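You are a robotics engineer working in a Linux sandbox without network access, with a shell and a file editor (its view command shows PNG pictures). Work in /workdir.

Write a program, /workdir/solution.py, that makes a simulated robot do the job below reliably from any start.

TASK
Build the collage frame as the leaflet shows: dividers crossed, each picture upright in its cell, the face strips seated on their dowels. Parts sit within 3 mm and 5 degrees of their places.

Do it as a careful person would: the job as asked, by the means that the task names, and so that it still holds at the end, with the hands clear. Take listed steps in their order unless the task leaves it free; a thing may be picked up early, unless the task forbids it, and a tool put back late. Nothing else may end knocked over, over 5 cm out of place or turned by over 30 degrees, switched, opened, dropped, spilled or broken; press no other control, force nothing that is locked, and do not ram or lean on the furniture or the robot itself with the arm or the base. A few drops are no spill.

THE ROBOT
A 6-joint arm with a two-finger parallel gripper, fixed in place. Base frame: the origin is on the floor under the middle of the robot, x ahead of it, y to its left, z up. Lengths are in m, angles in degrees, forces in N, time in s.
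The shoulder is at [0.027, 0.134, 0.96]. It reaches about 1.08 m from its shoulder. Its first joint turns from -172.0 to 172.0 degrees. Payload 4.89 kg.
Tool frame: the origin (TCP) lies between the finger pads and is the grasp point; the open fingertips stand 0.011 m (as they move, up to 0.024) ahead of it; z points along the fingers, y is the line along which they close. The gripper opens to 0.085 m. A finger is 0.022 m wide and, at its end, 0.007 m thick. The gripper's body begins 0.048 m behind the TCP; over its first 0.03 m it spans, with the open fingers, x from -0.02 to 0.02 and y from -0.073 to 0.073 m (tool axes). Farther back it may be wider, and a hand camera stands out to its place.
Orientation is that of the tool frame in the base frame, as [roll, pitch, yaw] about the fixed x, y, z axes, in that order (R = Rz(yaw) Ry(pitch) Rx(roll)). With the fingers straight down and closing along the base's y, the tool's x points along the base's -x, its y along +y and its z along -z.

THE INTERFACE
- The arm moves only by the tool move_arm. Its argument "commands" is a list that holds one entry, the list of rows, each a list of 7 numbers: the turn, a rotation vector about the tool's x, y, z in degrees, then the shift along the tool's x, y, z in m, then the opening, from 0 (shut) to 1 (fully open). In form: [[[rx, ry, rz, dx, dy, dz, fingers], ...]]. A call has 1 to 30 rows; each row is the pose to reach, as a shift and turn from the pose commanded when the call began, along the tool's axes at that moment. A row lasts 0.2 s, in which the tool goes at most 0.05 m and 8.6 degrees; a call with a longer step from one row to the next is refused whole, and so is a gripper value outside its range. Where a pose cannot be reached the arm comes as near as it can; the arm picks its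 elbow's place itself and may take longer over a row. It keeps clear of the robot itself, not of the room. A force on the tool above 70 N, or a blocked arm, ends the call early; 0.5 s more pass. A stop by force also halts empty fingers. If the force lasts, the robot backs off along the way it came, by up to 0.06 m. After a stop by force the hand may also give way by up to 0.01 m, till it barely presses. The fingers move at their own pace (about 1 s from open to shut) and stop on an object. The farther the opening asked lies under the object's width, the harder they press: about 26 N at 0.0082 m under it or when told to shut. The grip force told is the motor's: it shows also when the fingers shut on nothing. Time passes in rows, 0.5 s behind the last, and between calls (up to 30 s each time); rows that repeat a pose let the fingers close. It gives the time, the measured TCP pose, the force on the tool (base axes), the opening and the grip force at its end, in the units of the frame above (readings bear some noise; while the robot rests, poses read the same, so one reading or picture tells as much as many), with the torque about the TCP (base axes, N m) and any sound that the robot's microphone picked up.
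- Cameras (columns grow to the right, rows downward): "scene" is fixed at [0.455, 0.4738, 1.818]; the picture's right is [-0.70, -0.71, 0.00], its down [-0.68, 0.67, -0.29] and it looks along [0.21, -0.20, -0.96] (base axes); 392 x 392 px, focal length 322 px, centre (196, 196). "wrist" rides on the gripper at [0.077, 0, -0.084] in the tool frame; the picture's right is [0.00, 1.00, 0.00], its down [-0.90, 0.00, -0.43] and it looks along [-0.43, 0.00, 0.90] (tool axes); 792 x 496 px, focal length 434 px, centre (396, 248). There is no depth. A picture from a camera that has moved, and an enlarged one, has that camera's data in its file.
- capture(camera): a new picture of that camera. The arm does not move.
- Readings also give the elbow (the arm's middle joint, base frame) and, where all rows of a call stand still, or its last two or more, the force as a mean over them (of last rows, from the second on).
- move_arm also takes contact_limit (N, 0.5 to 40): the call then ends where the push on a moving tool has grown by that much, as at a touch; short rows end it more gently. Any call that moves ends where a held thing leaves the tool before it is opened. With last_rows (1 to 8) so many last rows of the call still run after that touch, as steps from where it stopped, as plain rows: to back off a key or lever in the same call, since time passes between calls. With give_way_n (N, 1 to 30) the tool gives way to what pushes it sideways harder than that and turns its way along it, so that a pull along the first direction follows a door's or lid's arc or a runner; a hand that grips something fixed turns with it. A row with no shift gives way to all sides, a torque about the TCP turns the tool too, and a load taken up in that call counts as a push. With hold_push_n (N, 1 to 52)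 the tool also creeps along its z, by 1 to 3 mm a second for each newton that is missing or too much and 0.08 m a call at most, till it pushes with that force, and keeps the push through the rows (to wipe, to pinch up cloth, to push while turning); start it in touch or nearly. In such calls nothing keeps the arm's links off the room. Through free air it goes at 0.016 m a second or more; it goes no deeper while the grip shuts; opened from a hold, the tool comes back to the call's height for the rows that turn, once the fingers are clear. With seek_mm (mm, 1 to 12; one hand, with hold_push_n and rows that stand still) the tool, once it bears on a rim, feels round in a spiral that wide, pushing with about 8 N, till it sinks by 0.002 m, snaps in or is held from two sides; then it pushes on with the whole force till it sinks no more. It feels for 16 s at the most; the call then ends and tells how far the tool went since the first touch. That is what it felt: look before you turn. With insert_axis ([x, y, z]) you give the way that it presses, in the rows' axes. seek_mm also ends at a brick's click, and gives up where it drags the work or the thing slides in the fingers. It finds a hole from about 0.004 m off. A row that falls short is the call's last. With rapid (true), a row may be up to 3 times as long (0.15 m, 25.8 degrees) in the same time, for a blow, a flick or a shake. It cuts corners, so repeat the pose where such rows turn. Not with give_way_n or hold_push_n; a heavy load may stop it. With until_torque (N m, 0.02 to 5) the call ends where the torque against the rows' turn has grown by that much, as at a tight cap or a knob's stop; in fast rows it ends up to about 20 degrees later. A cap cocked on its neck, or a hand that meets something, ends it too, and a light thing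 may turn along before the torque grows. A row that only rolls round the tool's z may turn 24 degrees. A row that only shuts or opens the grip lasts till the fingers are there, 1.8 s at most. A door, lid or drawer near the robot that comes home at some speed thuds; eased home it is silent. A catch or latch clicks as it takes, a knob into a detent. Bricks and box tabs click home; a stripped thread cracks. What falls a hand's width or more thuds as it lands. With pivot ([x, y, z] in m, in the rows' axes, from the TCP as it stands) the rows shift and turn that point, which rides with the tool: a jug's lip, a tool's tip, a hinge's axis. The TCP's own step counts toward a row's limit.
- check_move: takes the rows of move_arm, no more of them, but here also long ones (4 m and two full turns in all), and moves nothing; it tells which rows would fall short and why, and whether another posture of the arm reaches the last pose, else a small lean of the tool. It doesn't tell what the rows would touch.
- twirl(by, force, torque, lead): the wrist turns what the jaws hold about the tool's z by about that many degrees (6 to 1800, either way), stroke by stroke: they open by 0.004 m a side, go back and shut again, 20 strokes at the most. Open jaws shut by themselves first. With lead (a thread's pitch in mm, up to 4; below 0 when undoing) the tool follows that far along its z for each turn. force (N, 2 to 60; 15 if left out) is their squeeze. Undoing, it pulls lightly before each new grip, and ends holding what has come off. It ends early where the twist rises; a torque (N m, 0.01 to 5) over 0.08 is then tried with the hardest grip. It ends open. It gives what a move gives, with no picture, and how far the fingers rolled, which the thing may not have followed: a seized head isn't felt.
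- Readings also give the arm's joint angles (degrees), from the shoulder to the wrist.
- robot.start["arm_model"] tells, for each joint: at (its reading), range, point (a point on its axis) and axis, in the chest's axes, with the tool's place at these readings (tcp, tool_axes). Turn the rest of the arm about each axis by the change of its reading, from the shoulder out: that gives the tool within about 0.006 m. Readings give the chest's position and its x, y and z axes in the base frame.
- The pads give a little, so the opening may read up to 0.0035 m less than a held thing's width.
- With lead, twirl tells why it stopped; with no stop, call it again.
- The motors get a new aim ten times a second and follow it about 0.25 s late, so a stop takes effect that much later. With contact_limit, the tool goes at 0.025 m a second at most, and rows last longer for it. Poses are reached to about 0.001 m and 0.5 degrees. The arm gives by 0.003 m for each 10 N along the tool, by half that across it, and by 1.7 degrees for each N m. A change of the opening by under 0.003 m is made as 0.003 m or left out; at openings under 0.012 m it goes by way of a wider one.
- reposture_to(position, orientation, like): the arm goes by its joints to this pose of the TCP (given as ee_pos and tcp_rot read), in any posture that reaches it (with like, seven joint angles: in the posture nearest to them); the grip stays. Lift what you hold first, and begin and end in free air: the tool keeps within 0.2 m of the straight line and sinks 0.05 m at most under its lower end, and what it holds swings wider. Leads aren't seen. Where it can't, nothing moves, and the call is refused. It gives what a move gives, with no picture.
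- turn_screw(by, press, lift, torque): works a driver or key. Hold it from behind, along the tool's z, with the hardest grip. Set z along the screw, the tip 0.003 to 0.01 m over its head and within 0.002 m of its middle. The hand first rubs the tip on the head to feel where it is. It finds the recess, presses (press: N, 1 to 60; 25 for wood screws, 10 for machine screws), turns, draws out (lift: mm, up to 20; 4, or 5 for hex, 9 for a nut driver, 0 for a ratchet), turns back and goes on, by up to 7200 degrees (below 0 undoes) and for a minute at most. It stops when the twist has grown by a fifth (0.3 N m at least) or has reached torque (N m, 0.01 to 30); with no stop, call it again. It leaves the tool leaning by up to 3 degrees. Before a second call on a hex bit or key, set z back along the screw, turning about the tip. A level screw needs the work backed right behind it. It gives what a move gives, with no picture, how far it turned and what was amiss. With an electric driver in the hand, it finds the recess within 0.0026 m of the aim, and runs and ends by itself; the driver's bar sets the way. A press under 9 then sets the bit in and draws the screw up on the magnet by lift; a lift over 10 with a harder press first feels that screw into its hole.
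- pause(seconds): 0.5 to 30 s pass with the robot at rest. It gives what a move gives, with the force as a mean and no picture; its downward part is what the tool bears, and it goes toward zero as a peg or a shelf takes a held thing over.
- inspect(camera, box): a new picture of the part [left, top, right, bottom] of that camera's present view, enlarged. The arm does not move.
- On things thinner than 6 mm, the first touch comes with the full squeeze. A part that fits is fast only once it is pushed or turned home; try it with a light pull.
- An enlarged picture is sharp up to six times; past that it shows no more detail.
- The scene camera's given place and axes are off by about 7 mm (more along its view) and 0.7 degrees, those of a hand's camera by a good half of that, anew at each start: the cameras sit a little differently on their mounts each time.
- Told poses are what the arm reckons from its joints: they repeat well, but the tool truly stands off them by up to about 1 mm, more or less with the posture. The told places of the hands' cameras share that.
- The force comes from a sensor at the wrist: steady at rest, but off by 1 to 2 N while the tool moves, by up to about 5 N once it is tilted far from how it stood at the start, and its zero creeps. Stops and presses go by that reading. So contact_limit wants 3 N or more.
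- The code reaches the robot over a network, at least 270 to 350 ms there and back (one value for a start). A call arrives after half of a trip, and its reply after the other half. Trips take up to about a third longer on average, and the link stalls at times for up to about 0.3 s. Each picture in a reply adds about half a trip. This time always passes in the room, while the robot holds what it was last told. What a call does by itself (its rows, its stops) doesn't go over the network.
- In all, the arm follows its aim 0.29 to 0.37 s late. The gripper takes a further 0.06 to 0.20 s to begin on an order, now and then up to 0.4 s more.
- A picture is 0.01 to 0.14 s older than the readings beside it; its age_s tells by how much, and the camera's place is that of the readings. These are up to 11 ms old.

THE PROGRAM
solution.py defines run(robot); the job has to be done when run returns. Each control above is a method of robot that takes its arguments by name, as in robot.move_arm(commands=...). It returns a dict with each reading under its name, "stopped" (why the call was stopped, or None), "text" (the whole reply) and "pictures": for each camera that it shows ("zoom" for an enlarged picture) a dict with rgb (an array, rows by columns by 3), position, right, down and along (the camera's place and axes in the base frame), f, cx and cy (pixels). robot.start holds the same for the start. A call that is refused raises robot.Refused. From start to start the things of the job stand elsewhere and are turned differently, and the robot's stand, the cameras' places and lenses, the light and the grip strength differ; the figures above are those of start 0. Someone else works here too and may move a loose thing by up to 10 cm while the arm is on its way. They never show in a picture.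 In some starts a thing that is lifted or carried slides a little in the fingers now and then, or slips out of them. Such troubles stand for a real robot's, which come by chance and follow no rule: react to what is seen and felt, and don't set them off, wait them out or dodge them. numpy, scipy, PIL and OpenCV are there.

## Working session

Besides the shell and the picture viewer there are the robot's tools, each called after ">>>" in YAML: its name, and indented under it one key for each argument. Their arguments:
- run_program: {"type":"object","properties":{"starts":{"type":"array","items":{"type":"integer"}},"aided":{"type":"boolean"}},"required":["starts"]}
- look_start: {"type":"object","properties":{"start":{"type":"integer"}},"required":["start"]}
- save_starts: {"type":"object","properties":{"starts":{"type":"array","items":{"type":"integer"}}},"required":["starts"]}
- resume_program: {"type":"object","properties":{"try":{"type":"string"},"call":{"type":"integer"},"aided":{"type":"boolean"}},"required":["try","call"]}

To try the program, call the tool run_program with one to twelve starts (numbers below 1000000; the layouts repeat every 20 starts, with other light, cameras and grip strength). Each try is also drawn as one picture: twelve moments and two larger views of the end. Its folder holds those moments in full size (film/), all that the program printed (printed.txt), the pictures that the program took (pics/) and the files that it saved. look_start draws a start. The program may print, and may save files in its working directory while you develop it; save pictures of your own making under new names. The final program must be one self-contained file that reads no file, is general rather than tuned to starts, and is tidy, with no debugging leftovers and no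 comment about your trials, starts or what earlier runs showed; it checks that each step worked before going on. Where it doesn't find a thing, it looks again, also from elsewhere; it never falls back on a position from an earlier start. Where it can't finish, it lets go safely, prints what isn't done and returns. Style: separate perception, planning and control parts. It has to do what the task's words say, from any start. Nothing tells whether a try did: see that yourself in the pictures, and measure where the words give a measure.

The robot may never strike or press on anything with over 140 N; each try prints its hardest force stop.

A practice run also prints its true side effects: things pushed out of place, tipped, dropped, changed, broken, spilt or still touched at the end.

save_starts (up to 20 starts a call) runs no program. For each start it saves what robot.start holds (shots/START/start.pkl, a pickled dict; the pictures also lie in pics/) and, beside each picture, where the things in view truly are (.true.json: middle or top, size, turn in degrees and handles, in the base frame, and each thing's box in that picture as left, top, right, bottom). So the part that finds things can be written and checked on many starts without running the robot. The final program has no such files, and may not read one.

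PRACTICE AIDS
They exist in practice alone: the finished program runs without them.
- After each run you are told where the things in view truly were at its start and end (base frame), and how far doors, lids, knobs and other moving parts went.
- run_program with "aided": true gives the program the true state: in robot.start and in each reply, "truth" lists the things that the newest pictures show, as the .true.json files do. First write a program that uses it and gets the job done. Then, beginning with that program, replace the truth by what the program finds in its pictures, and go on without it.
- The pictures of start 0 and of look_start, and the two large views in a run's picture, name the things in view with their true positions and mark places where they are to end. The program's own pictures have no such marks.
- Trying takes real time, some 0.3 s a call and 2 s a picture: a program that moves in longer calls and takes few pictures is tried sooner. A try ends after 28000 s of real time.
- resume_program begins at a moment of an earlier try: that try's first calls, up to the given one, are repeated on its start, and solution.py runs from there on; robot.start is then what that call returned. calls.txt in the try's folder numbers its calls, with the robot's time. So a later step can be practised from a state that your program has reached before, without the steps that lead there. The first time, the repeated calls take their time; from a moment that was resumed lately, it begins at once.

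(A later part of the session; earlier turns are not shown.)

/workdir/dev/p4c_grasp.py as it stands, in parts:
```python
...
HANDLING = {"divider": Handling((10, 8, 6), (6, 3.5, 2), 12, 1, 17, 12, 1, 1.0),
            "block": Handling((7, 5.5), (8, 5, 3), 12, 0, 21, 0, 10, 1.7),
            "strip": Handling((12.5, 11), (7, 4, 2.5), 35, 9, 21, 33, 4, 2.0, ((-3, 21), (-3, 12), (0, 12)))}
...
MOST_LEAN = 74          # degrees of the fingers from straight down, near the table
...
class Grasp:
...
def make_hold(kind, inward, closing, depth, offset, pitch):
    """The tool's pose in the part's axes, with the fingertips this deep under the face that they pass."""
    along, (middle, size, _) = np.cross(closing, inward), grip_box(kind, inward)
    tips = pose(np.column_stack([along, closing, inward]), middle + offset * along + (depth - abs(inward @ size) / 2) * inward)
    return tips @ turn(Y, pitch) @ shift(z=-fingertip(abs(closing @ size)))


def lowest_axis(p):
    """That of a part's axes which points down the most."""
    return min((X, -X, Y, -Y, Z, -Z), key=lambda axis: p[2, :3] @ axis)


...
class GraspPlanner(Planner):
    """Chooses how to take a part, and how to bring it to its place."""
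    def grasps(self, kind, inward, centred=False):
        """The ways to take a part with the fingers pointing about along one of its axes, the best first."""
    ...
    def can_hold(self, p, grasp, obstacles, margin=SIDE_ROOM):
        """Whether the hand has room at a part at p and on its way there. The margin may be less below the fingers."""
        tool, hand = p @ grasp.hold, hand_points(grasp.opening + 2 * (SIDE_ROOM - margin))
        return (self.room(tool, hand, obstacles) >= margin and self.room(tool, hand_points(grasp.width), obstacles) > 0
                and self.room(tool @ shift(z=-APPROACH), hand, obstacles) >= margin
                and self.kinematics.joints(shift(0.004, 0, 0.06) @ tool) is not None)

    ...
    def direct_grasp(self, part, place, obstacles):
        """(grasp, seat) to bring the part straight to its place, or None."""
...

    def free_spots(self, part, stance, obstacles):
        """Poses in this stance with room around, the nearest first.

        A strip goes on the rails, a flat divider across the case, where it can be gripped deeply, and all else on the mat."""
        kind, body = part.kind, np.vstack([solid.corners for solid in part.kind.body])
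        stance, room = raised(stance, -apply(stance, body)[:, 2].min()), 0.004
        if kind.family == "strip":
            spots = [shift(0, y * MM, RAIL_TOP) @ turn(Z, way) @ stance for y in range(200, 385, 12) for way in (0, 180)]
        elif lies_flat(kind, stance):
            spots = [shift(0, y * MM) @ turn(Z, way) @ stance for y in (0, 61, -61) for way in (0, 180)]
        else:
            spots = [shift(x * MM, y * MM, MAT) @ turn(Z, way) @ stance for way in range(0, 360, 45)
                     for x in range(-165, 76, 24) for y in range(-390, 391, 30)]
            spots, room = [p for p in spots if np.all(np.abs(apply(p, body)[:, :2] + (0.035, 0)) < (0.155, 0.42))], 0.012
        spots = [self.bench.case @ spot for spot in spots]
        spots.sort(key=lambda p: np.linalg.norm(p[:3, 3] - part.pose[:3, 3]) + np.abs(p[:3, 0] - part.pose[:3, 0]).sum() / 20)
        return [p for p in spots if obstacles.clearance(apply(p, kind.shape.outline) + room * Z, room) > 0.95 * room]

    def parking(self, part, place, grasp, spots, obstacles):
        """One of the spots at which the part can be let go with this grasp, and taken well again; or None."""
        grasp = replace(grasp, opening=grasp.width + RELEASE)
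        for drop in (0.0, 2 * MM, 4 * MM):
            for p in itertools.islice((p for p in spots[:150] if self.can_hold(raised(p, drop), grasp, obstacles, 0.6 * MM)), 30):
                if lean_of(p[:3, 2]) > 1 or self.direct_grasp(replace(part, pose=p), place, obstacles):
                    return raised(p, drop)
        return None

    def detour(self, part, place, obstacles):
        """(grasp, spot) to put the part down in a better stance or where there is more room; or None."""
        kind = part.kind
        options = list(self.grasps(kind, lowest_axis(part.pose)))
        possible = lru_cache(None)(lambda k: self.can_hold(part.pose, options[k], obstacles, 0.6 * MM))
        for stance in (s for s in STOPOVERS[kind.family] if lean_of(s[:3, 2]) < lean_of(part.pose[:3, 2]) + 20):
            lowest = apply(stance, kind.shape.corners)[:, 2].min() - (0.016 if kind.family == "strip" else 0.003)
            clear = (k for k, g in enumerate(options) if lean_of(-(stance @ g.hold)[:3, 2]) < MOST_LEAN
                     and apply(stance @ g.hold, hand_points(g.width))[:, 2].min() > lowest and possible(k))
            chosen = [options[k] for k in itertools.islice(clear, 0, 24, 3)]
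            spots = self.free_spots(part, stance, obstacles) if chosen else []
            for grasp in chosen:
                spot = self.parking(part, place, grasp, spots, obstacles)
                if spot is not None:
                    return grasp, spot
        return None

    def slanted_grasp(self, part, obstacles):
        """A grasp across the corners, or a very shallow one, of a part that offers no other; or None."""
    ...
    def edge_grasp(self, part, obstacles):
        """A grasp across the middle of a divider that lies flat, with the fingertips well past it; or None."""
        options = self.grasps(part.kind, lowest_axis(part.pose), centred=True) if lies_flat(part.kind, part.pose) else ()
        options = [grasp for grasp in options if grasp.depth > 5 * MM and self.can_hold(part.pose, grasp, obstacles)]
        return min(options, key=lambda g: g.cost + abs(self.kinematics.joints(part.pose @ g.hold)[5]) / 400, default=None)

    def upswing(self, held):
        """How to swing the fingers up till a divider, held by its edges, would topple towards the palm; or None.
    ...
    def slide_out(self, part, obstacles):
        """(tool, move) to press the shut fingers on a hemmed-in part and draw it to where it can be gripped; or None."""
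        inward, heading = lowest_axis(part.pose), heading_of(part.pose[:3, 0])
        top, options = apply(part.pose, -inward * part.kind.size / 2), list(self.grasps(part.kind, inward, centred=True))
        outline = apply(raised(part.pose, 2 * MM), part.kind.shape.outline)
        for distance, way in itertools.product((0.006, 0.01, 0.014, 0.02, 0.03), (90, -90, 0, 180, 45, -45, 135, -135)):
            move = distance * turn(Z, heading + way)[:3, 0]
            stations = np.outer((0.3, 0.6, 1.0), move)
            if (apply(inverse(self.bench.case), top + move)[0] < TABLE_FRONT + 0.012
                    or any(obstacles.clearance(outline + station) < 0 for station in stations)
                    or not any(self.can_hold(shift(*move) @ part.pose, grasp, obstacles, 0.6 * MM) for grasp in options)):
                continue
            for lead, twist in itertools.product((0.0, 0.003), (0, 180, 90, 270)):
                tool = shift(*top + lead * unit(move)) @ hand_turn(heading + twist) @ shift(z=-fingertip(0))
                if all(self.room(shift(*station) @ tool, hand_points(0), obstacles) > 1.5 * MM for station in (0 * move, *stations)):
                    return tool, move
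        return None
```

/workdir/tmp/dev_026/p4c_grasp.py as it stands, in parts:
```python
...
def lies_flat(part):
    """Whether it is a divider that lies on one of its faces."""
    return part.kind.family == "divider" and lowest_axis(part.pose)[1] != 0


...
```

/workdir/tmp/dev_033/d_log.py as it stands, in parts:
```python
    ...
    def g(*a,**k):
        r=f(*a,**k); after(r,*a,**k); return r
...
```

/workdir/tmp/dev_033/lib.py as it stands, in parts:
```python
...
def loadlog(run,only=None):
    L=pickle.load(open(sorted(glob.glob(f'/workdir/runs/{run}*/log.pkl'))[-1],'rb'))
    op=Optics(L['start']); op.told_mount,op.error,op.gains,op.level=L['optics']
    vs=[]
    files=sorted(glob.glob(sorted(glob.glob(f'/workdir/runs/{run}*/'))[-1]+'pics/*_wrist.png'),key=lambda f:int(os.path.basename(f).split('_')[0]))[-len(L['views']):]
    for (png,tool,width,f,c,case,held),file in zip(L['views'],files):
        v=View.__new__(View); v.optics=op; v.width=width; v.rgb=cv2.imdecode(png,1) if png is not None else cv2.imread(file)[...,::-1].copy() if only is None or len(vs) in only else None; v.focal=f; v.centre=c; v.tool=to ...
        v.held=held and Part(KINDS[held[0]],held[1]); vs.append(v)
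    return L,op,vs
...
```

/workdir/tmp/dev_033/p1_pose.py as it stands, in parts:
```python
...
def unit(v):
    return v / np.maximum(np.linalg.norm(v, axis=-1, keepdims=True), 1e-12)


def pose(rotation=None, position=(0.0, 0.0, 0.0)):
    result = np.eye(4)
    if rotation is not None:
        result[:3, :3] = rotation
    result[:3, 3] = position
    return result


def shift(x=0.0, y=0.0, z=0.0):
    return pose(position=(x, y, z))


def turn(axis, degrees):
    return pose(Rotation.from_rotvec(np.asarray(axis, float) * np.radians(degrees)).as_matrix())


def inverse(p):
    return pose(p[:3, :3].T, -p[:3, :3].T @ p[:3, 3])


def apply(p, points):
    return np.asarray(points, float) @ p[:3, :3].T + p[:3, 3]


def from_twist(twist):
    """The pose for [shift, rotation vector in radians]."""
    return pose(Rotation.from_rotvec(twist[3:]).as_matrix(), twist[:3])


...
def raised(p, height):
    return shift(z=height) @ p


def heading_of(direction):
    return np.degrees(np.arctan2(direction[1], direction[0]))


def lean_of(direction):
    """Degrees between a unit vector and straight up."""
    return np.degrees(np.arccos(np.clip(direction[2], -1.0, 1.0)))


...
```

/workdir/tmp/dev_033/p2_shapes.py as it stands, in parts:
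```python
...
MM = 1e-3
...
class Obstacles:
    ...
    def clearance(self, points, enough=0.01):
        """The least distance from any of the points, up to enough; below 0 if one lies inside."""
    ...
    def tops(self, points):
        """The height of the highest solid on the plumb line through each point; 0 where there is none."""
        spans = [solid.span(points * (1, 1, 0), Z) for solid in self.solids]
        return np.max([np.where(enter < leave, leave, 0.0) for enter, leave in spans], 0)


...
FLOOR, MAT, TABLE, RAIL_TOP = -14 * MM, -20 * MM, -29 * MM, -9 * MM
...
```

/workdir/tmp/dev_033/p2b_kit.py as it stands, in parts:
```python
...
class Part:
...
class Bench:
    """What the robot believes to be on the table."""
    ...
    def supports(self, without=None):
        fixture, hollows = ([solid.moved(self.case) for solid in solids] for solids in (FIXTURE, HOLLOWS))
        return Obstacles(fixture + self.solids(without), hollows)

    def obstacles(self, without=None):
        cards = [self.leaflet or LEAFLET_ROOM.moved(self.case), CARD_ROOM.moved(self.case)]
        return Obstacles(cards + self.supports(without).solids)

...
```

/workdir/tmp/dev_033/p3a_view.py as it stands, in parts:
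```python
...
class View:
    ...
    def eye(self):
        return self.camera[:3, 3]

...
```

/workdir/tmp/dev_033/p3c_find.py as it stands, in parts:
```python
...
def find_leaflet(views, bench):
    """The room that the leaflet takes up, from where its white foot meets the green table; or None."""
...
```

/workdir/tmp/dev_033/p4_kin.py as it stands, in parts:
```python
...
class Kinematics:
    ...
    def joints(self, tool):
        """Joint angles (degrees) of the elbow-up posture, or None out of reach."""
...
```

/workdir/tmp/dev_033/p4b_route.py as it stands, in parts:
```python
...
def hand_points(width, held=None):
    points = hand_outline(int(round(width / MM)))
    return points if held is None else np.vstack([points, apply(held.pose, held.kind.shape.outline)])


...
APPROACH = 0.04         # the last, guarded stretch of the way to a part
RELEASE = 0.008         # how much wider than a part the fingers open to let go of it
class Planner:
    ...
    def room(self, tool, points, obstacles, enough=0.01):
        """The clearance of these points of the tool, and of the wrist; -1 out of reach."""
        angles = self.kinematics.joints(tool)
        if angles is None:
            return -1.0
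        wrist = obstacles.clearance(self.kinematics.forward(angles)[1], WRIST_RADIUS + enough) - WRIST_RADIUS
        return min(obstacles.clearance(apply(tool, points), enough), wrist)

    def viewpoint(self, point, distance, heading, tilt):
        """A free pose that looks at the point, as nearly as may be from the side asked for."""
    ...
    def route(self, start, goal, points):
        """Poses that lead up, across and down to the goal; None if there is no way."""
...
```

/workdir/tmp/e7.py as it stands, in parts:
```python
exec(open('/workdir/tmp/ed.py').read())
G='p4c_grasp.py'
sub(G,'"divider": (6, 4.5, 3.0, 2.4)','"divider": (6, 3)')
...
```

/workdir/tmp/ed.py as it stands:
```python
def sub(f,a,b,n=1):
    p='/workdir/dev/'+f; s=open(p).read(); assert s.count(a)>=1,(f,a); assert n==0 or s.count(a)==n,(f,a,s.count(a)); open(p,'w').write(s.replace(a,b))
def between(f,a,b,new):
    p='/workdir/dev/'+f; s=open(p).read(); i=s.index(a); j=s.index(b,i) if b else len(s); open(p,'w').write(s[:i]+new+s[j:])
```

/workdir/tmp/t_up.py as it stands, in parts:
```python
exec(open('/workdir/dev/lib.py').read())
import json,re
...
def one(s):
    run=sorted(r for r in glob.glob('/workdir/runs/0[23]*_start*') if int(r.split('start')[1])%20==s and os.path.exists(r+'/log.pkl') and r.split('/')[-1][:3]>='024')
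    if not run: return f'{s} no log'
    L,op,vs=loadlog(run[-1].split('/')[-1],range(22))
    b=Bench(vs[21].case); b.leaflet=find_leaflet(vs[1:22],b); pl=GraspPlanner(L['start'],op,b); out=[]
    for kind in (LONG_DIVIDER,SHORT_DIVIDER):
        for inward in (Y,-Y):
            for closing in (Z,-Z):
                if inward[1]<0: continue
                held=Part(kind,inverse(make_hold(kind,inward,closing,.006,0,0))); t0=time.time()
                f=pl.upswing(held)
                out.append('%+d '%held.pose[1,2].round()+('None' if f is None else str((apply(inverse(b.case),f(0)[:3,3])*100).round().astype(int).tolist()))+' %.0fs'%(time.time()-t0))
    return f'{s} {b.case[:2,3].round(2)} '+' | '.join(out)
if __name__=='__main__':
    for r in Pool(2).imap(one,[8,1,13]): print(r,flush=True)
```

```bash
cd /workdir; cat > tmp/t_mc.py <<'E'
exec(open('/workdir/dev/lib.py').read())
from multiprocessing import Pool
def rest(kind,p,b):
    """drop p (level stance) on what is below"""
    sup=b.supports(); pts=apply(p,np.vstack([kind.shape.outline])); return raised(p,(sup.tops(pts)-pts[:,2]).max())
ST={'divider':[turn(X,r) for r in (0,90,90,-90,-90,180)],'block':[np.eye(4)]*3+[turn(X,180),turn(X,90),turn(Y,90)],'strip':[turn(X,r) for r in (-28,35,90,180,-28,35)]}
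def one(a):
    s,seed=a; rng=np.random.default_rng(seed*100+s)
    run=sorted(r for r in glob.glob('/workdir/runs/0[23]*_start*') if int(r.split('start')[1])%20==s and os.path.exists(r+'/log.pkl') and r.split('/')[-1][:3]>='024')
    L,op,vs=loadlog(run[-1].split('/')[-1],range(22))
    b=Bench(vs[21].case); b.leaflet=find_leaflet(vs[1:22],b); pl=GraspPlanner(L['start'],op,b); out=[]; t0=time.time(); N=0
    hand=hand_points(.085)
    while time.time()-t0<int(sys.argv[1]):
        k=rng.choice([0,1,2,3,3,6,12,13,14,15,16]); place=b.places[k]; kind=place.kind; N+=1
        for i,q in enumerate(b.places): q.filled=i<k
        x,y=(rng.uniform(-.17,.08),rng.uniform(-.36,.42)) if rng.random()<.6 else (rng.uniform(-.06,.06),rng.uniform(-.08,.08))
        j=rng.integers(6); b.loose=[]
        p=rest(kind,b.case@shift(x,y)@turn(Z,rng.uniform(0,360))@ST[kind.family][j],b); part=Part(kind,p,place.picture); steps=[]; first=apply(inverse(b.case),p[:3,3])
        for n in range(7):
            b.loose=[part]; ob=b.obstacles(part)
            outward=heading_of(part.pose[:3,3]-pl.kinematics.base); heading=outward+(heading_of(part.pose[:3,0])-outward)%180-90
            if any(pl.viewpoint(part.pose[:3,3],.22,heading,t) is None for t in (-12,32)): steps.append('NOVIEW')
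            start=pl.viewpoint(part.pose[:3,3],.22,heading,32)
            def way(g):
                if pl.route(start,part.pose@g.hold@shift(z=-APPROACH),hand) is None: steps.append('NOROUTE')
            if plan:=pl.direct_grasp(part,place,ob):
                way(plan[0]); b.loose=[]; held=Part(kind,inverse(plan[0].hold)); H=HANDLING[kind.family]
                if pl.route(raised(part.pose@plan[0].hold,.025),raised(b.case@plan[1]@shift(y=-H.aside*MM),H.hover*MM+.009)@plan[0].hold,hand_points(plan[0].width,held)) is None: steps.append('NOCARRY')
                steps.append('done'); break
            elif g:=pl.edge_grasp(part,ob):
                way(g); b.loose=[]; held=Part(kind,inverse(g.hold)); f=pl.upswing(held)
                if f is None: steps.append('NOSWING'); break
                if pl.route(raised(part.pose@g.hold,.025),f(-90),hand_points(.014,held)) is None: steps.append('NOCARRY')
                hold=make_hold(kind,-Z,Y,.014,0,0); c=Part(kind,f(-90)@inverse(hold)); ob=b.obstacles()
                spot=pl.parking(c,place,Grasp(hold,.004,.012),pl.free_spots(c,np.eye(4),ob),ob)
                if spot is None: steps.append('NOPARK'); break
                if pl.route(f(-90),raised(spot@hold,.02),hand_points(.004,Part(kind,inverse(hold)))) is None: steps.append('NOCARRY2')
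                part=replace(part,pose=spot); steps.append('stand')
            elif plan:=pl.detour(part,place,ob):
                way(plan[0]); q=plan[1]; b.loose=[]
                if pl.route(raised(part.pose@plan[0].hold,.025),raised(q@plan[0].hold,.02),hand_points(plan[0].width,Part(kind,inverse(plan[0].hold)))) is None: steps.append('NOCARRY')
                d=lowest_axis(q); 
                if kind.family=='divider' and lean_of(q[:3,2])>20: d=Y*np.sign(-q[2,1])
                v=q[:3,:3]@d; ax=np.cross(v,-Z); R=from_twist(np.r_[0,0,0,unit(ax)*np.arcsin(min(np.linalg.norm(ax),1))]) if np.linalg.norm(ax)>1e-6 else np.eye(4)
                part=replace(part,pose=rest(kind,pose(R[:3,:3]@q[:3,:3],q[:3,3]),b)); steps.append('detour%d'%lean_of(q[:3,2]))
            elif plan:=pl.slide_out(part,ob): part=replace(part,pose=shift(*plan[1])@part.pose); steps.append('slide')
            elif g:=pl.slanted_grasp(part,ob): steps+=['slant','done']; break
            else: steps.append('STUCK'); break
        if steps[-1]!='done' or any(x.isupper() for x in steps): out.append(f'  L{s} {kind.name} st{j} at {(first*1e3).round().astype(int).tolist()} h{heading_of(p[:3,0]):.0f} '+' '.join(steps))
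    return '\n'.join([f'layout {s}: {N} cases']+out)
if __name__=='__main__':
    for r in Pool(2).imap(one,[(int(s),int(sys.argv[2])) for s in sys.argv[3:]]): print(r,flush=True)
E
OMP_NUM_THREADS=1 OPENBLAS_NUM_THREADS=1 timeout 570 python3 tmp/t_mc.py 130 1 8 1 3 9 15 2 2>&1 | cut -c1-150 | tail -60
```

```text
layout 8: 51 cases
  L8 long divider st5 at [-46, -24, 7] h86 slide slide slide slide slide slide slide
  L8 short divider st5 at [-118, 54, 7] h69 slide slide slide slide slide slide slide
  L8 short divider st5 at [-4, -38, 7] h98 slide slide slide slide slide slide slide
  L8 short divider st5 at [11, -258, -13] h163 slide slide slide slide slide slide slide
layout 1: 29 cases
  L1 short divider st5 at [26, 101, 7] h106 slide slide slide slide slide slide slide
  L1 short divider st5 at [-16, 76, 7] h81 slide slide slide slide slide slide slide
  L1 long divider st5 at [59, -44, 7] h-47 slide slide slide slide slide slide slide
  L1 short divider st5 at [9, 99, 7] h159 slide slide slide slide slide slide slide
layout 3: 57 cases
  L3 short divider st5 at [77, -242, -13] h81 slide slide slide slide slide slide slide
  L3 long divider st5 at [14, 32, 7] h96 slide slide slide slide slide slide slide
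  L3 short divider st5 at [-62, -183, -13] h-131 slide slide slide slide slide slide slide
layout 9: 77 cases
  L9 short divider st5 at [-9, -56, 7] h-41 slide slide slide slide slide slide slide
  L9 short divider st5 at [72, 384, -2] h167 slide slide slide slide slide slide slide
  L9 short divider st5 at [42, 20, 7] h-73 slide slide slide slide slide slide slide
layout 15: 39 cases
  L15 short face strip st3 at [43, 76, 27] h26 detour179 detour179 detour179 detour179 detour179 detour179 detour179
  L15 short divider st5 at [55, 15, 7] h69 slide slide slide slide slide slide slide
  L15 long divider st5 at [-161, 322, -7] h-114 slide slide slide slide slide slide slide
  L15 short divider st5 at [-91, -344, -13] h151 slide slide slide slide slide slide slide
  L15 short face strip st3 at [-90, 130, 26] h-84 detour179 detour179 detour179 detour179 detour179 detour179 detour179
  L15 long divider st5 at [10, -206, 7] h85 slide slide slide slide slide slide slide
layout 2: 76 cases
  L2 short divider st5 at [-17, -318, -13] h-93 slide slide slide slide slide slide slide
  L2 short divider st5 at [12, -20, 7] h-94 slide slide slide slide slide slide slide
  L2 short divider st5 at [49, -52, 7] h-124 slide slide slide slide slide slide slide
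```

```bash
cd /workdir; cat > tmp/t_flip.py <<'E'
exec(open('/workdir/dev/lib.py').read())
from multiprocessing import Pool
src=open('/workdir/tmp/t_mc.py').read(); exec(src[src.index('def rest'):src.index('ST=')])
def one(s):
    run=sorted(r for r in glob.glob('/workdir/runs/0[23]*_start*') if int(r.split('start')[1])%20==s and os.path.exists(r+'/log.pkl') and r.split('/')[-1][:3]>='024')
    L,op,vs=loadlog(run[-1].split('/')[-1],range(22))
    b=Bench(vs[21].case); b.leaflet=find_leaflet(vs[1:22],b); pl=GraspPlanner(L['start'],op,b); out=[]; t0=time.time()
    for k in (14,16):
        place=b.places[k]
        for i,q in enumerate(b.places): q.filled=i<k
        for roll,way in ((180,0),(180,180),(90,0),(90,180)):
            b.loose=[]; part=Part(place.kind,rest(place.kind,b.case@shift(0,.25)@turn(Z,way)@turn(X,roll),b)); b.loose=[part]
            plan=pl.detour(part,place,b.obstacles(part))
            out.append('-' if plan is None else '%d%s'%(round(lean_of(plan[1][:3,2])),'r' if abs(apply(inverse(b.case),plan[1][:3,3])[0])<1e-3 else 'm'))
    return f'{s} {b.case[:2,3].round(2)} '+' '.join(out)+' %.0fs'%(time.time()-t0)
if __name__=='__main__':
    for r in Pool(2).imap(one,map(int,sys.argv[1:])): print(r,flush=True)
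E
OMP_NUM_THREADS=1 OPENBLAS_NUM_THREADS=1 timeout 560 python3 tmp/t_flip.py 15 1 5 6 8 13 0 3 9 2
```

```text
15 [0.76 0.27] 115r 115r 24r 24r 115r 180r 24r 32r 6s
1 [0.82 0.22] 115r 115r 24r 24r 115r 115r 32r 32r 4s
5 [0.76 0.22] 115r 115r 24r 24r 115r 115r 32r 32r 4s
6 [0.71 0.27] 115r 115r 24r 24r 180r 180r 32r 32r 6s
8 [0.81 0.12] 115r 115r 24r 24r 115r 115r 24r 24r 2s
13 [0.76 0.17] 115r 115r 24r 24r 115r 115r 24r 24r 2s
0 [0.71 0.22] 115r 115r 24r 24r 115r 115r 32r 32r 4s
3 [0.62 0.07] 115r 115r 24r 24r 115r 115r 24r 24r 3s
9 [0.62 0.12] 115r 115r 24r 24r 115r 115r 24r 24r 3s
2 [0.72 0.07] 115r 115r 24r 24r 115r 115r 24r 24r 3s
```

```bash
cd /workdir; python3 - <<'E'
exec(open('/workdir/tmp/ed.py').read())
between('p4c_grasp.py','    def free_spots(','    def parking(','''    def free_spots(self, part, stance, obstacles):
        """Poses in this stance with room around, the nearest first.

        A strip goes on the rails, a flat divider across the case, where it can be gripped deeply, and all else on the mat."""
        kind, body = part.kind, np.vstack([solid.corners for solid in part.kind.body])
        stance = raised(stance, -apply(stance, body)[:, 2].min())

        def free(spots, room):
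            spots = [self.bench.case @ spot for spot in spots]
            spots.sort(key=lambda p: np.linalg.norm(p[:3, 3] - part.pose[:3, 3]) + np.abs(p[:3, 0] - part.pose[:3, 0]).sum() / 20)
            return [p for p in spots if obstacles.clearance(apply(p, kind.shape.outline) + room * Z, room) > 0.95 * room]

        def on_mat():
            spots = (shift(x * MM, y * MM, MAT) @ turn(Z, way) @ stance
                     for way in range(0, 360, 45) for x in range(-165, 76, 24) for y in range(-390, 391, 30))
            return free((p for p in spots if np.all(np.abs(apply(p, body)[:, :2] + (0.035, 0)) < (0.155, 0.42))), 0.012)

        if kind.family == "strip":
            rails = [shift(0, y * MM, RAIL_TOP) @ turn(Z, way) @ stance for y in range(200, 385, 12) for way in (0, 180)]
            return free(rails, 0.004) + (on_mat() if lean_of(stance[:3, 2]) > 60 else [])
        if lies_flat(kind, stance):
            return free((shift(0, y * MM) @ turn(Z, way) @ stance for y in (0, 61, -61) for way in (0, 180)), 0.004)
        return on_mat()

''')
sub('p4c_grasp.py','''        """(tool, move) to press the shut fingers on a hemmed-in part and draw it to where it can be gripped; or None."""''',
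'''        """(tool, move) to press the shut fingers on a hemmed-in part and draw it to where it can be gripped; or None.

        A divider that stands on its head is laid flat by this."""''')
E
OMP_NUM_THREADS=1 OPENBLAS_NUM_THREADS=1 timeout 560 python3 tmp/t_flip.py 15 6 5 11
```

```text
15 [0.76 0.27] 115r 115r 24r 24r 115r 180r 24r 32r 23s
6 [0.71 0.27] 115r 115r 24r 24r 180r 180r 32r 32r 26s
5 [0.76 0.22] 115r 115r 24r 24r 115r 115r 32r 32r 16s
11 [0.71 0.22] 115r 115r 24r 24r 115r 115r 32r 32r 16s
```

```bash
cd /workdir; cat > tmp/t_flip2.py <<'E'
src=open('/workdir/tmp/t_flip.py').read(); exec(src[:src.index('def one')])
L,op,vs=loadlog('032_start86',range(22)); b=Bench(vs[21].case); b.leaflet=find_leaflet(vs[1:22],b); pl=GraspPlanner(L['start'],op,b)
k=16; place=b.places[k]; kind=place.kind
for i,q in enumerate(b.places): q.filled=i<k
part=Part(kind,rest(kind,b.case@shift(0,.25)@turn(X,180),b)); b.loose=[part]; ob=b.obstacles(part)
options=list(pl.grasps(kind,lowest_axis(part.pose)))
for roll in (110,115,120):
    stance=turn(X,roll); lowest=apply(stance,kind.shape.corners)[:,2].min()-.016
    clear=[g for g in options if lean_of(-(stance@g.hold)[:3,2])<MOST_LEAN and apply(stance@g.hold,hand_points(g.width))[:,2].min()>lowest and pl.can_hold(part.pose,g,ob,.6*MM)]
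    spots=[p for p in pl.free_spots(part,stance,ob) if abs(apply(inverse(b.case),p[:3,3])[0])<1e-3]
    good=[i for i,g in enumerate(clear[:300]) if pl.parking(part,place,g,spots,ob) is not None]
    print(roll,len(options),len(clear),len(spots),good[:15],[(round(clear[i].cost,1),(clear[i].hold[:3,3]*1e3).round().tolist()) for i in good[:3]])
    g=clear[0]
    print([(pl.kinematics.joints(p@g.hold) is not None,round(pl.room(p@g.hold,hand_points(g.width+RELEASE),ob)*1e3)) for p in spots[:10]])
E
OMP_NUM_THREADS=1 timeout 500 python3 tmp/t_flip2.py
```

```text
110 2040 390 32 [] []
[(False, -1000), (False, -1000), (False, -1000), (False, -1000), (False, -1000), (False, -1000), (False, -1000), (False, -1000), (False, -1000), (False, -1000)]
115 2040 1230 32 [14, 17, 26, 40, 42, 47, 52, 55, 66, 82, 98, 101, 106, 113, 117] [(np.float64(1.6), [-3.0, -3.0, -27.0]), (np.float64(1.6), [-3.0, -3.0, -27.0]), (np.float64(2.1), [5.0, -3.0, -27.0])]
[(False, -1000), (False, -1000), (False, -1000), (False, -1000), (False, -1000), (False, -1000), (False, -1000), (False, -1000), (False, -1000), (False, -1000)]
120 2040 1332 32 [0, 1, 2, 3, 4, 5, 6, 7, 8, 9, 11, 13, 14, 17, 18] [(np.float64(0.0), [0.0, -3.0, -27.0]), (np.float64(0.0), [0.0, -3.0, -27.0]), (np.float64(0.5), [8.0, -3.0, -27.0])]
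[(False, -1000), (False, -1000), (False, -1000), (False, -1000), (False, -1000), (False, -1000), (False, -1000), (False, -1000), (False, -1000), (False, -1000)]
```

```bash
cd /workdir; python3 - <<'E'
exec(open('/workdir/tmp/ed.py').read())
old=open('/workdir/tmp/dev_033/p4c_grasp.py').read()
between('p4c_grasp.py','    def free_spots(','    def parking(',old[old.index('    def free_spots('):old.index('    def parking(')])
sub('p4c_grasp.py','itertools.islice(clear, 0, 24, 3)','itertools.islice(clear, 0, 56, 2)')
E
diff tmp/dev_033/p4c_grasp.py dev/p4c_grasp.py | cut -c1-140; export OMP_NUM_THREADS=1 OPENBLAS_NUM_THREADS=1; timeout 250 python3 tmp/t_flip.py 15 6 5 11; sed -i "s/part=replace(part,pose=shift(\*plan\[1\])@part.pose); steps.append('slide')/part=replace(part,pose=shift(*plan[1])@part.pose); steps.append('slide'); part=replace(part,pose=rest(kind,part.pose@turn(X,90),replace(b,loose=[]))) if kind.family=='divider' and lean_of(part.pose[:3,2])>170 else part/" tmp/t_mc.py; timeout 330 python3 tmp/t_mc.py 130 2 8 6 15 17 2>&1 | cut -c1-150 | tail -30
```

```text
173c173
<             chosen = [options[k] for k in itertools.islice(clear, 0, 24, 3)]
---
>             chosen = [options[k] for k in itertools.islice(clear, 0, 56, 2)]
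207,208c207,209
<         for height, y, pointing in itertools.product(np.arange(0.17, 0.36, 0.02), (0.28, -0.25, 0.0), (135, 120, 150, -135, 105)):
<             point = apply(self.bench.case, (-0.08, y, MAT + height))
---
>         for x, height, y, pointing in itertools.product((-0.08, -0.13, -0.18), np.arange(0.17, 0.36, 0.02),
>                                                         (0.28, -0.25, 0.0), (135, 120, 150, -135, 105)):
>             point = apply(self.bench.case, (x, y, MAT + height))
219c220,222
<         """(tool, move) to press the shut fingers on a hemmed-in part and draw it to where it can be gripped; or None."""
---
>         """(tool, move) to press the shut fingers on a hemmed-in part and draw it to where it can be gripped; or None.
> 
>         A divider that stands on its head is laid flat by this."""
15 [0.76 0.27] 115r 115r 24r 24r 115r 115r 24r 24r 11s
6 [0.71 0.27] 115r 115r 24r 24r 115r 115r 24r 24r 11s
5 [0.76 0.22] 115r 115r 24r 24r 115r 115r 24r 24r 7s
11 [0.71 0.22] 115r 115r 24r 24r 115r 115r 24r 24r 7s
layout 8: 147 cases
layout 6: 131 cases
layout 15: 94 cases
layout 17: 120 cases
```

```bash
cd /workdir; cat dev/build.py; python3 dev/build.py; python3 -m pyflakes solution.py 2>&1 | head; python3 - <<'E'
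import ast,re,collections
s=open('solution.py').read(); t=ast.parse(s)
defs=set()
for n in ast.walk(t):
    if isinstance(n,(ast.FunctionDef,ast.ClassDef)): defs.add(n.name)
    if isinstance(n,ast.Name) and isinstance(n.ctx,ast.Store): defs.add(n.id)
    if isinstance(n,ast.Attribute) and isinstance(n.ctx,ast.Store): defs.add(n.attr)
    if isinstance(n,(ast.Import,ast.ImportFrom)): defs|={a.asname or a.name for a in n.names}
use=collections.Counter([n.id for n in ast.walk(t) if isinstance(n,ast.Name) and isinstance(n.ctx,ast.Load)]+[n.attr for n in ast.walk(t) if isinstance(n,ast.Attribute) and isinstance(n.ctx,ast.Load)])
print('unused',sorted(d for d in defs if not use[d]))
for f in ast.walk(t):
    if isinstance(f,ast.FunctionDef):
        loads={n.id for n in ast.walk(f) if isinstance(n,ast.Name) and isinstance(n.ctx,ast.Load)}
        un=({a.arg for a in f.args.args}|{n.id for n in ast.walk(f) if isinstance(n,ast.Name) and isinstance(n.ctx,ast.Store)})-loads-{'self','_'}
        if un: print(f.name,un)
L=s.split('\n'); print('len>120',sum(len(l)>120 for l in L),'>130',[(i+1,len(l)) for i,l in enumerate(L) if len(l)>130])
print([ (i+1,l[:60]) for i,l in enumerate(L) if re.search(r'truth|debug|open\(|pickle|trial|layout|start \d|TODO',l)])
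print('blank',[i+1 for i in range(3,len(L)) if re.match(r'(def|class|@|# ====)',L[i]) and not L[i-1].startswith(('@','#')) and (L[i-1] or L[i-2] or not L[i-3])])
E
cat dev/p0_head.py; sed -n 1,39p dev/p2b_kit.py
```

```text
#!/usr/bin/env python3
import glob,sys
src=''.join(open(f).read() for f in sorted(glob.glob('/workdir/dev/p[0-9]*.py'))).rstrip()+'\n'
for extra in sys.argv[1:]: src+='\n\n'+open('/workdir/dev/'+extra).read()
open('/workdir/solution.py','w').write(src); compile(src,'solution.py','exec'); print(len(src.splitlines()),'lines')
2108 lines
python3.13: No module named pyflakes
unused ['FINGER_THICKNESS', '_', '__init__', 'run', 'vivid']
brightness {'blue'}
len>120 49 >130 [(693, 131), (948, 132), (1582, 133), (1655, 139)]
[]
blank [15, 464, 669, 822, 1204, 1352, 1591]
"""Builds the collage frame: crossed dividers, nine picture blocks and four face strips."""

import itertools
from contextlib import suppress
from dataclasses import dataclass, field, replace
from functools import cached_property, lru_cache

import cv2
import numpy as np
from scipy import ndimage
from scipy.optimize import least_squares
from scipy.spatial import ConvexHull
from scipy.spatial.transform import Rotation

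@dataclass(frozen=True)
class Picture:
    """A picture block: the hue of its ground and sides, and the skyline that parts ground from sky."""

    name: str
    hue: float
    skyline: tuple


MOUNTAINS = ((-26, -3), (-14, 14), (0, -1), (9, 7), (26, -6))
HILLS = ((-26, -9), (-14, -9.5), (10, -6), (26, -8.5))
SEA = ((-26, -5.5), (26, -5.5))

# The leaflet's last panel, row by row from the arrow's side and from left to right.
LEAFLET = [[Picture("blue", 222, MOUNTAINS), Picture("orange", 21, HILLS), Picture("green", 122, HILLS)],
           [Picture("yellow", 48, HILLS), Picture("red", 2, SEA), Picture("teal", 185, SEA)],
           [Picture("purple", 261, MOUNTAINS), Picture("brown", 23, MOUNTAINS), Picture("pink", 335, HILLS)]]
PICTURES = [picture for row in LEAFLET for picture in row]


@dataclass(eq=False)
class Part:
    kind: Kind
    pose: np.ndarray
    picture: Picture = None
    merit: float = 1.0      # how well it fitted the pictures when it was found

    @property
    def name(self):
        return f"{self.picture.name} picture" if self.picture else self.kind.name

    @property
    def solids(self):
        return self.kind.shape.at(self.pose)


@dataclass(eq=False)
class Place:
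    """Where a part belongs, in the case's axes."""
```

```bash
cd /workdir; cat dev/p3a_view.py
```

```text
# ======================================================================================
# Perception: pictures and the hand camera's calibration
# ======================================================================================

def told_camera(picture):
    axes = np.column_stack([picture["right"], picture["down"], picture["along"]])
    return pose(Rotation.from_matrix(axes).as_matrix(), picture["position"])


def told_tool(reading):
    return pose(Rotation.from_euler("xyz", reading["tcp_rot"], degrees=True).as_matrix(), reading["ee_pos"])


class Optics:
    """What is known of the hand camera: its seat on the tool and its colour cast."""

    def __init__(self, start):
        self.told_mount = inverse(told_tool(start)) @ told_camera(start["pictures"]["wrist"])
        self.error = np.eye(4)
        self.gains = np.ones(3)
        self.level = 0.0

    @property
    def mount(self):
        return self.told_mount @ self.error


def sample(image, pixels):
    """Bilinear look-up at an array of (column, row) pairs."""
    flat = np.clip(pixels, -1e4, 1e4).reshape(-1, 2).astype(np.float32)
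    grid = np.resize(flat, (len(flat) // 512 + 1, 512, 2))
    values = cv2.remap(image, grid[..., 0], grid[..., 1], cv2.INTER_LINEAR, borderMode=cv2.BORDER_REPLICATE)
    return values.reshape(-1, *image.shape[2:])[:len(flat)].reshape(*pixels.shape[:-1], *image.shape[2:])


def ramp(values, low, high):
    return np.clip((values - low) / (high - low), 0.0, 1.0)


def closed(image, size):
    """The image with dark things narrower than size filled in by their surroundings."""
    kernel = cv2.getStructuringElement(cv2.MORPH_RECT, (int(size) | 1, int(size) | 1))
    return cv2.morphologyEx(image, cv2.MORPH_CLOSE, kernel)


class View:
    """One picture of the hand camera."""

    def __init__(self, picture, optics, tool, width):
        self.optics, self.tool, self.width, self.rgb = optics, tool, width, picture["rgb"]
        self.focal, self.centre = picture["f"], np.array([picture["cx"], picture["cy"]]) - 0.5

    @property
    def camera(self):
        return self.tool @ self.optics.mount

    @property
    def eye(self):
        return self.camera[:3, 3]

    def project(self, points):
        local = apply(inverse(self.camera), points)
        return self.centre + self.focal * local[..., :2] / np.maximum(local[..., 2:], 0.01)

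    def onto_level(self, pixels, height):
        """Where the rays through these pixels meet a level plane."""
        local = (np.asarray(pixels, float) - self.centre) / self.focal
        rays = np.concatenate([local, np.ones_like(local[..., :1])], -1) @ self.camera[:3, :3].T
        return self.eye + rays * (height - self.eye[2]) / np.minimum(rays[..., 2:], -0.05)

    def scale(self, point):
        """Pixels to the metre at this point."""
        return self.focal / max(apply(inverse(self.camera), point)[2], 0.05)

    def silhouette(self, solids, grow=0):
        mask = np.zeros(self.rgb.shape[:2], np.uint8)
        for solid in solids:
            corners = np.round(np.clip(self.project(solid.corners), -1e4, 1e4) * 8).astype(np.int32)
            cv2.fillConvexPoly(mask, cv2.convexHull(corners), 1, shift=3)
        return cv2.dilate(mask, np.ones((2 * grow + 1, 2 * grow + 1), np.uint8)) if grow else mask

    @cached_property
    def clear(self):
        """1 where the room is seen, 0 on the fingers and the picture's border."""
        fingers = [solid.moved(self.tool) for solid in finger_solids(self.width)]
        mask = 1 - self.silhouette(fingers, grow=7)
        mask[:3], mask[-3:], mask[:, :3], mask[:, -3:] = 0, 0, 0, 0
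        return mask

    def shows(self, points):
        return sample(self.clear, self.project(points)) > 0

    @cached_property
    def colour(self):
        return cv2.GaussianBlur(self.rgb.astype(np.float32), (0, 0), 0.7) * self.optics.gains.astype(np.float32)

    @cached_property
    def brightness(self):
        """The green channel, lifted so that the green table counts as light as the mat."""
        red, green, blue = np.moveaxis(self.colour, -1, 0)
        return green + 1.8 * np.clip(green - red, 0, None) + 0.5 * np.clip(red - green - 10, 0, None)

    @cached_property
    def greenness(self):
        """About 0.1 on the table's top, in light or shade, and 0 on greys and browns."""
        red, green, _ = np.moveaxis(cv2.GaussianBlur(self.colour, (0, 0), 0.6), -1, 0)
        return np.clip((green - red) / (green + red + 25), -0.01, 0.15)

    @cached_property
    def darkness(self):
        """1 on the dark dividers and strips, 0 on what they lie on."""
        size = 0.06 * self.focal / max(self.eye[2] - self.optics.level, 0.08)
        ground = cv2.blur(closed(cv2.medianBlur(self.brightness, 5), size), (15, 15))
        red, green, blue = np.moveaxis(self.colour, -1, 0)
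        tint = np.maximum.reduce([1.6 * (green - red), red - blue, blue - red]) / (self.colour.max(-1) + 15)
        return ramp(self.brightness / np.minimum(ground, 215), 0.74, 0.54) * ramp(tint, 0.4, 0.22)

    def gold(self, points):
        """How much each point, or one right beside it, looks like a strip's gilt bead or like bare wood."""
        pixels = self.project(points) + np.reshape(list(itertools.product((-1, 0, 1), repeat=2)), (9, 1, 2))
        red, green, blue = np.moveaxis(sample(self.colour, pixels), -1, 0)
        return ramp((np.minimum(red, 1.5 * green) - blue) / (red + 25), 0.15, 0.4).max(0)

    @property
    def vivid(self):
        """1 on the picture blocks' colours, 0 on greys and on the green of the table."""
        hue, saturation, value = np.moveaxis(cv2.cvtColor(self.colour / 255, cv2.COLOR_RGB2HSV), -1, 0)
        table = ramp(np.abs(hue - 152), 24, 16) * ramp(saturation, 0.62, 0.5)
        return ramp(saturation, 0.16, 0.3) * ramp(value, 0.1, 0.18) * (1 - table)

    def dark_spots(self, radius):
        """Middles of the round dark spots of about this radius (pixels)."""
        grey = cv2.GaussianBlur(self.rgb[..., 1].astype(np.float32), (0, 0), 0.7)
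        ratio = grey / np.maximum(closed(grey, 3.5 * radius + 3), 1)
        count, labels, stats, _ = cv2.connectedComponentsWithStats((ratio < 0.68).astype(np.uint8))
        spots = []
        for k in range(1, count):
            left, top, wide, high, area = stats[k]
            disc = np.pi * radius ** 2
            if not (0.3 * disc < area < 2.6 * disc and area > 0.62 * wide * high and 0.45 < wide / high < 2.2):
                continue
            window = np.s_[max(top - 2, 0):top + high + 2, max(left - 2, 0):left + wide + 2]
            weight = ramp(ratio[window], 0.85, 0.6) * ndimage.binary_dilation(labels[window] == k, iterations=2)
            row, column = ndimage.center_of_mass(weight)
            if self.clear[window].all():
                spots.append((window[1].start + column, window[0].start + row))
        return np.reshape(spots, (-1, 2))


def find_case(view, level):
    """The case's rough pose from its pattern of holes and its red arrow, or None."""
    spots = view.dark_spots(3.2 * MM * view.scale(view.onto_level(view.centre, level)))
    places = view.onto_level(spots, level)[:, :2] @ [1, 1j]
    pattern = HOLES[:, :2] @ [1, 1j]
    best, most = None, 5.5
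    for (a, b), (i, j) in itertools.product(itertools.permutations(places, 2), ((0, 1), (2, 3), (4, 5), (6, 7))):
        twist = (b - a) / (pattern[j] - pattern[i])
        if abs(abs(twist) - 1) > 0.1:
            continue
        middle = a - twist * pattern[i]
        misses = np.abs((middle + twist * pattern)[:, None] - places).min(1)
        votes = np.sum(np.clip(1.2 - misses / 0.015, 0, 1))
        if votes > most:
            position = view.eye + (np.array([middle.real, middle.imag, level]) - view.eye) / abs(twist)
            case = shift(*position) @ turn(Z, np.degrees(np.angle(twist)))
            around = ARROW + np.array([(x, y, 0) for x in range(-8, 9, 2) for y in range(-8, 9, 2)]) * MM
            red, green, _ = sample(view.rgb, view.project(apply(case, around))).astype(float).T
            if np.mean(red > 1.5 * green) > 0.12:
                best, most = case, votes
    return best


def calibrate(optics, views, case):
    """Adjusts the camera's seat and the case's pose together, on the holes seen from several sides.

    Returns the case's pose, or None if the views do not agree."""
    spots = [view.dark_spots(3.2 * MM * view.scale(case[:3, 3])) for view in views]
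    latitude = np.array([8 * MM] * 3 + [0.02] * 3 + [0.03] * 3 + [0.002, 0.002, 0.1])

    def seen_at(x):
        optics.error = from_twist(x[:6] * latitude[:6])
        return [view.project(apply(case @ from_twist(x[6:] * latitude[6:]), HOLES)) for view in views]

    def misfit(x, pairs):
        pixels = seen_at(x)
        return np.r_[np.ravel([pixels[v][h] - spot for v, h, spot in pairs]) / 0.4, x]

    x = np.zeros(12)
    for reach in (26, 10, 3):
        pairs = [(v, h, found[np.linalg.norm(found - pixel, axis=1).argmin()])
                 for v, (found, pixels) in enumerate(zip(spots, seen_at(x))) for h, pixel in enumerate(pixels)
                 if len(found) and np.linalg.norm(found - pixel, axis=1).min() < reach]
        if len(pairs) < 4 * len(views):
            return None
        x = least_squares(misfit, x, args=(pairs,), loss="soft_l1").x
    if np.median(np.abs(misfit(x, pairs)[:-12])) > 2.0:
        return None
    case = case @ from_twist(x[6:] * latitude[6:])
    patch = apply(case, [(a * MM, b * MM, FLOOR) for a in range(-60, 31, 10) for b in range(-80, 81, 10)])
    white = np.vstack([sample(view.rgb, view.project(patch))[view.shows(patch)] for view in views]).astype(float)
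    white = white[white.max(1) <= max(np.percentile(white.max(1), 25), 235)]
    optics.gains, optics.level = np.median(white[:, 1:2] / white, 0), case[2, 3] + MAT
    return case
```

```bash
cd /workdir; cat dev/build.py; cat tmp/ed.py; wc -l dev/p*.py; cat dev/p0_head.py; grep -n "FINGER_THICKNESS" dev/p*.py; grep -n "blue" dev/p3a_view.py; awk 'length>130 {print FILENAME": "FNR": "$0}' dev/p*.py
```

```text
#!/usr/bin/env python3
import glob,sys
src=''.join(open(f).read() for f in sorted(glob.glob('/workdir/dev/p[0-9]*.py'))).rstrip()+'\n'
for extra in sys.argv[1:]: src+='\n\n'+open('/workdir/dev/'+extra).read()
open('/workdir/solution.py','w').write(src); compile(src,'solution.py','exec'); print(len(src.splitlines()),'lines')
def sub(f,a,b,n=1):
    p='/workdir/dev/'+f; s=open(p).read(); assert s.count(a)>=1,(f,a); assert n==0 or s.count(a)==n,(f,a,s.count(a)); open(p,'w').write(s.replace(a,b))
def between(f,a,b,new):
    p='/workdir/dev/'+f; s=open(p).read(); i=s.index(a); j=s.index(b,i) if b else len(s); open(p,'w').write(s[:i]+new+s[j:])
    14 dev/p0_head.py
    76 dev/p1_pose.py
   228 dev/p2_shapes.py
   141 dev/p2b_kit.py
   205 dev/p3a_view.py
   157 dev/p3b_fit.py
   286 dev/p3c_find.py
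    92 dev/p3d_track.py
    64 dev/p4_kin.py
    84 dev/p4b_route.py
   239 dev/p4c_grasp.py
    88 dev/p5_arm.py
   126 dev/p6_job.py
   308 dev/p7_build.py
  2108 total
"""Builds the collage frame: crossed dividers, nine picture blocks and four face strips."""

import itertools
from contextlib import suppress
from dataclasses import dataclass, field, replace
from functools import cached_property, lru_cache

import cv2
import numpy as np
from scipy import ndimage
from scipy.optimize import least_squares
from scipy.spatial import ConvexHull
from scipy.spatial.transform import Rotation

dev/p2_shapes.py:200:FINGER_THICKNESS = 0.007
100:        red, green, blue = np.moveaxis(self.colour, -1, 0)
114:        red, green, blue = np.moveaxis(self.colour, -1, 0)
115:        tint = np.maximum.reduce([1.6 * (green - red), red - blue, blue - red]) / (self.colour.max(-1) + 15)
121:        red, green, blue = np.moveaxis(sample(self.colour, pixels), -1, 0)
122:        return ramp((np.minimum(red, 1.5 * green) - blue) / (red + 25), 0.15, 0.4).max(0)
dev/p3b_fit.py: 29:     inner = {"dark": (0 < slant) & (slant < 0.3) & (shape.ends != 0), "colour": border | (slant > 0.25), "light": first > 0}[style]
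dev/p3c_find.py: 127:     ways, support = ([fit.pose, fit.pose @ turn(X, 180)], notch_support) if kind.family == "divider" else ([fit.pose], bead_support)
dev/p4c_grasp.py: 235:                 if all(self.room(shift(*station) @ tool, hand_points(0), obstacles) > 1.5 * MM for station in (0 * move, *stations)):
dev/p5_arm.py: 69:             if self.follow(straight(self.aim, above, 0.005) + wobble + [above] + straight(above, goal, 0.003) + [goal], contact_limit=5.0):
```

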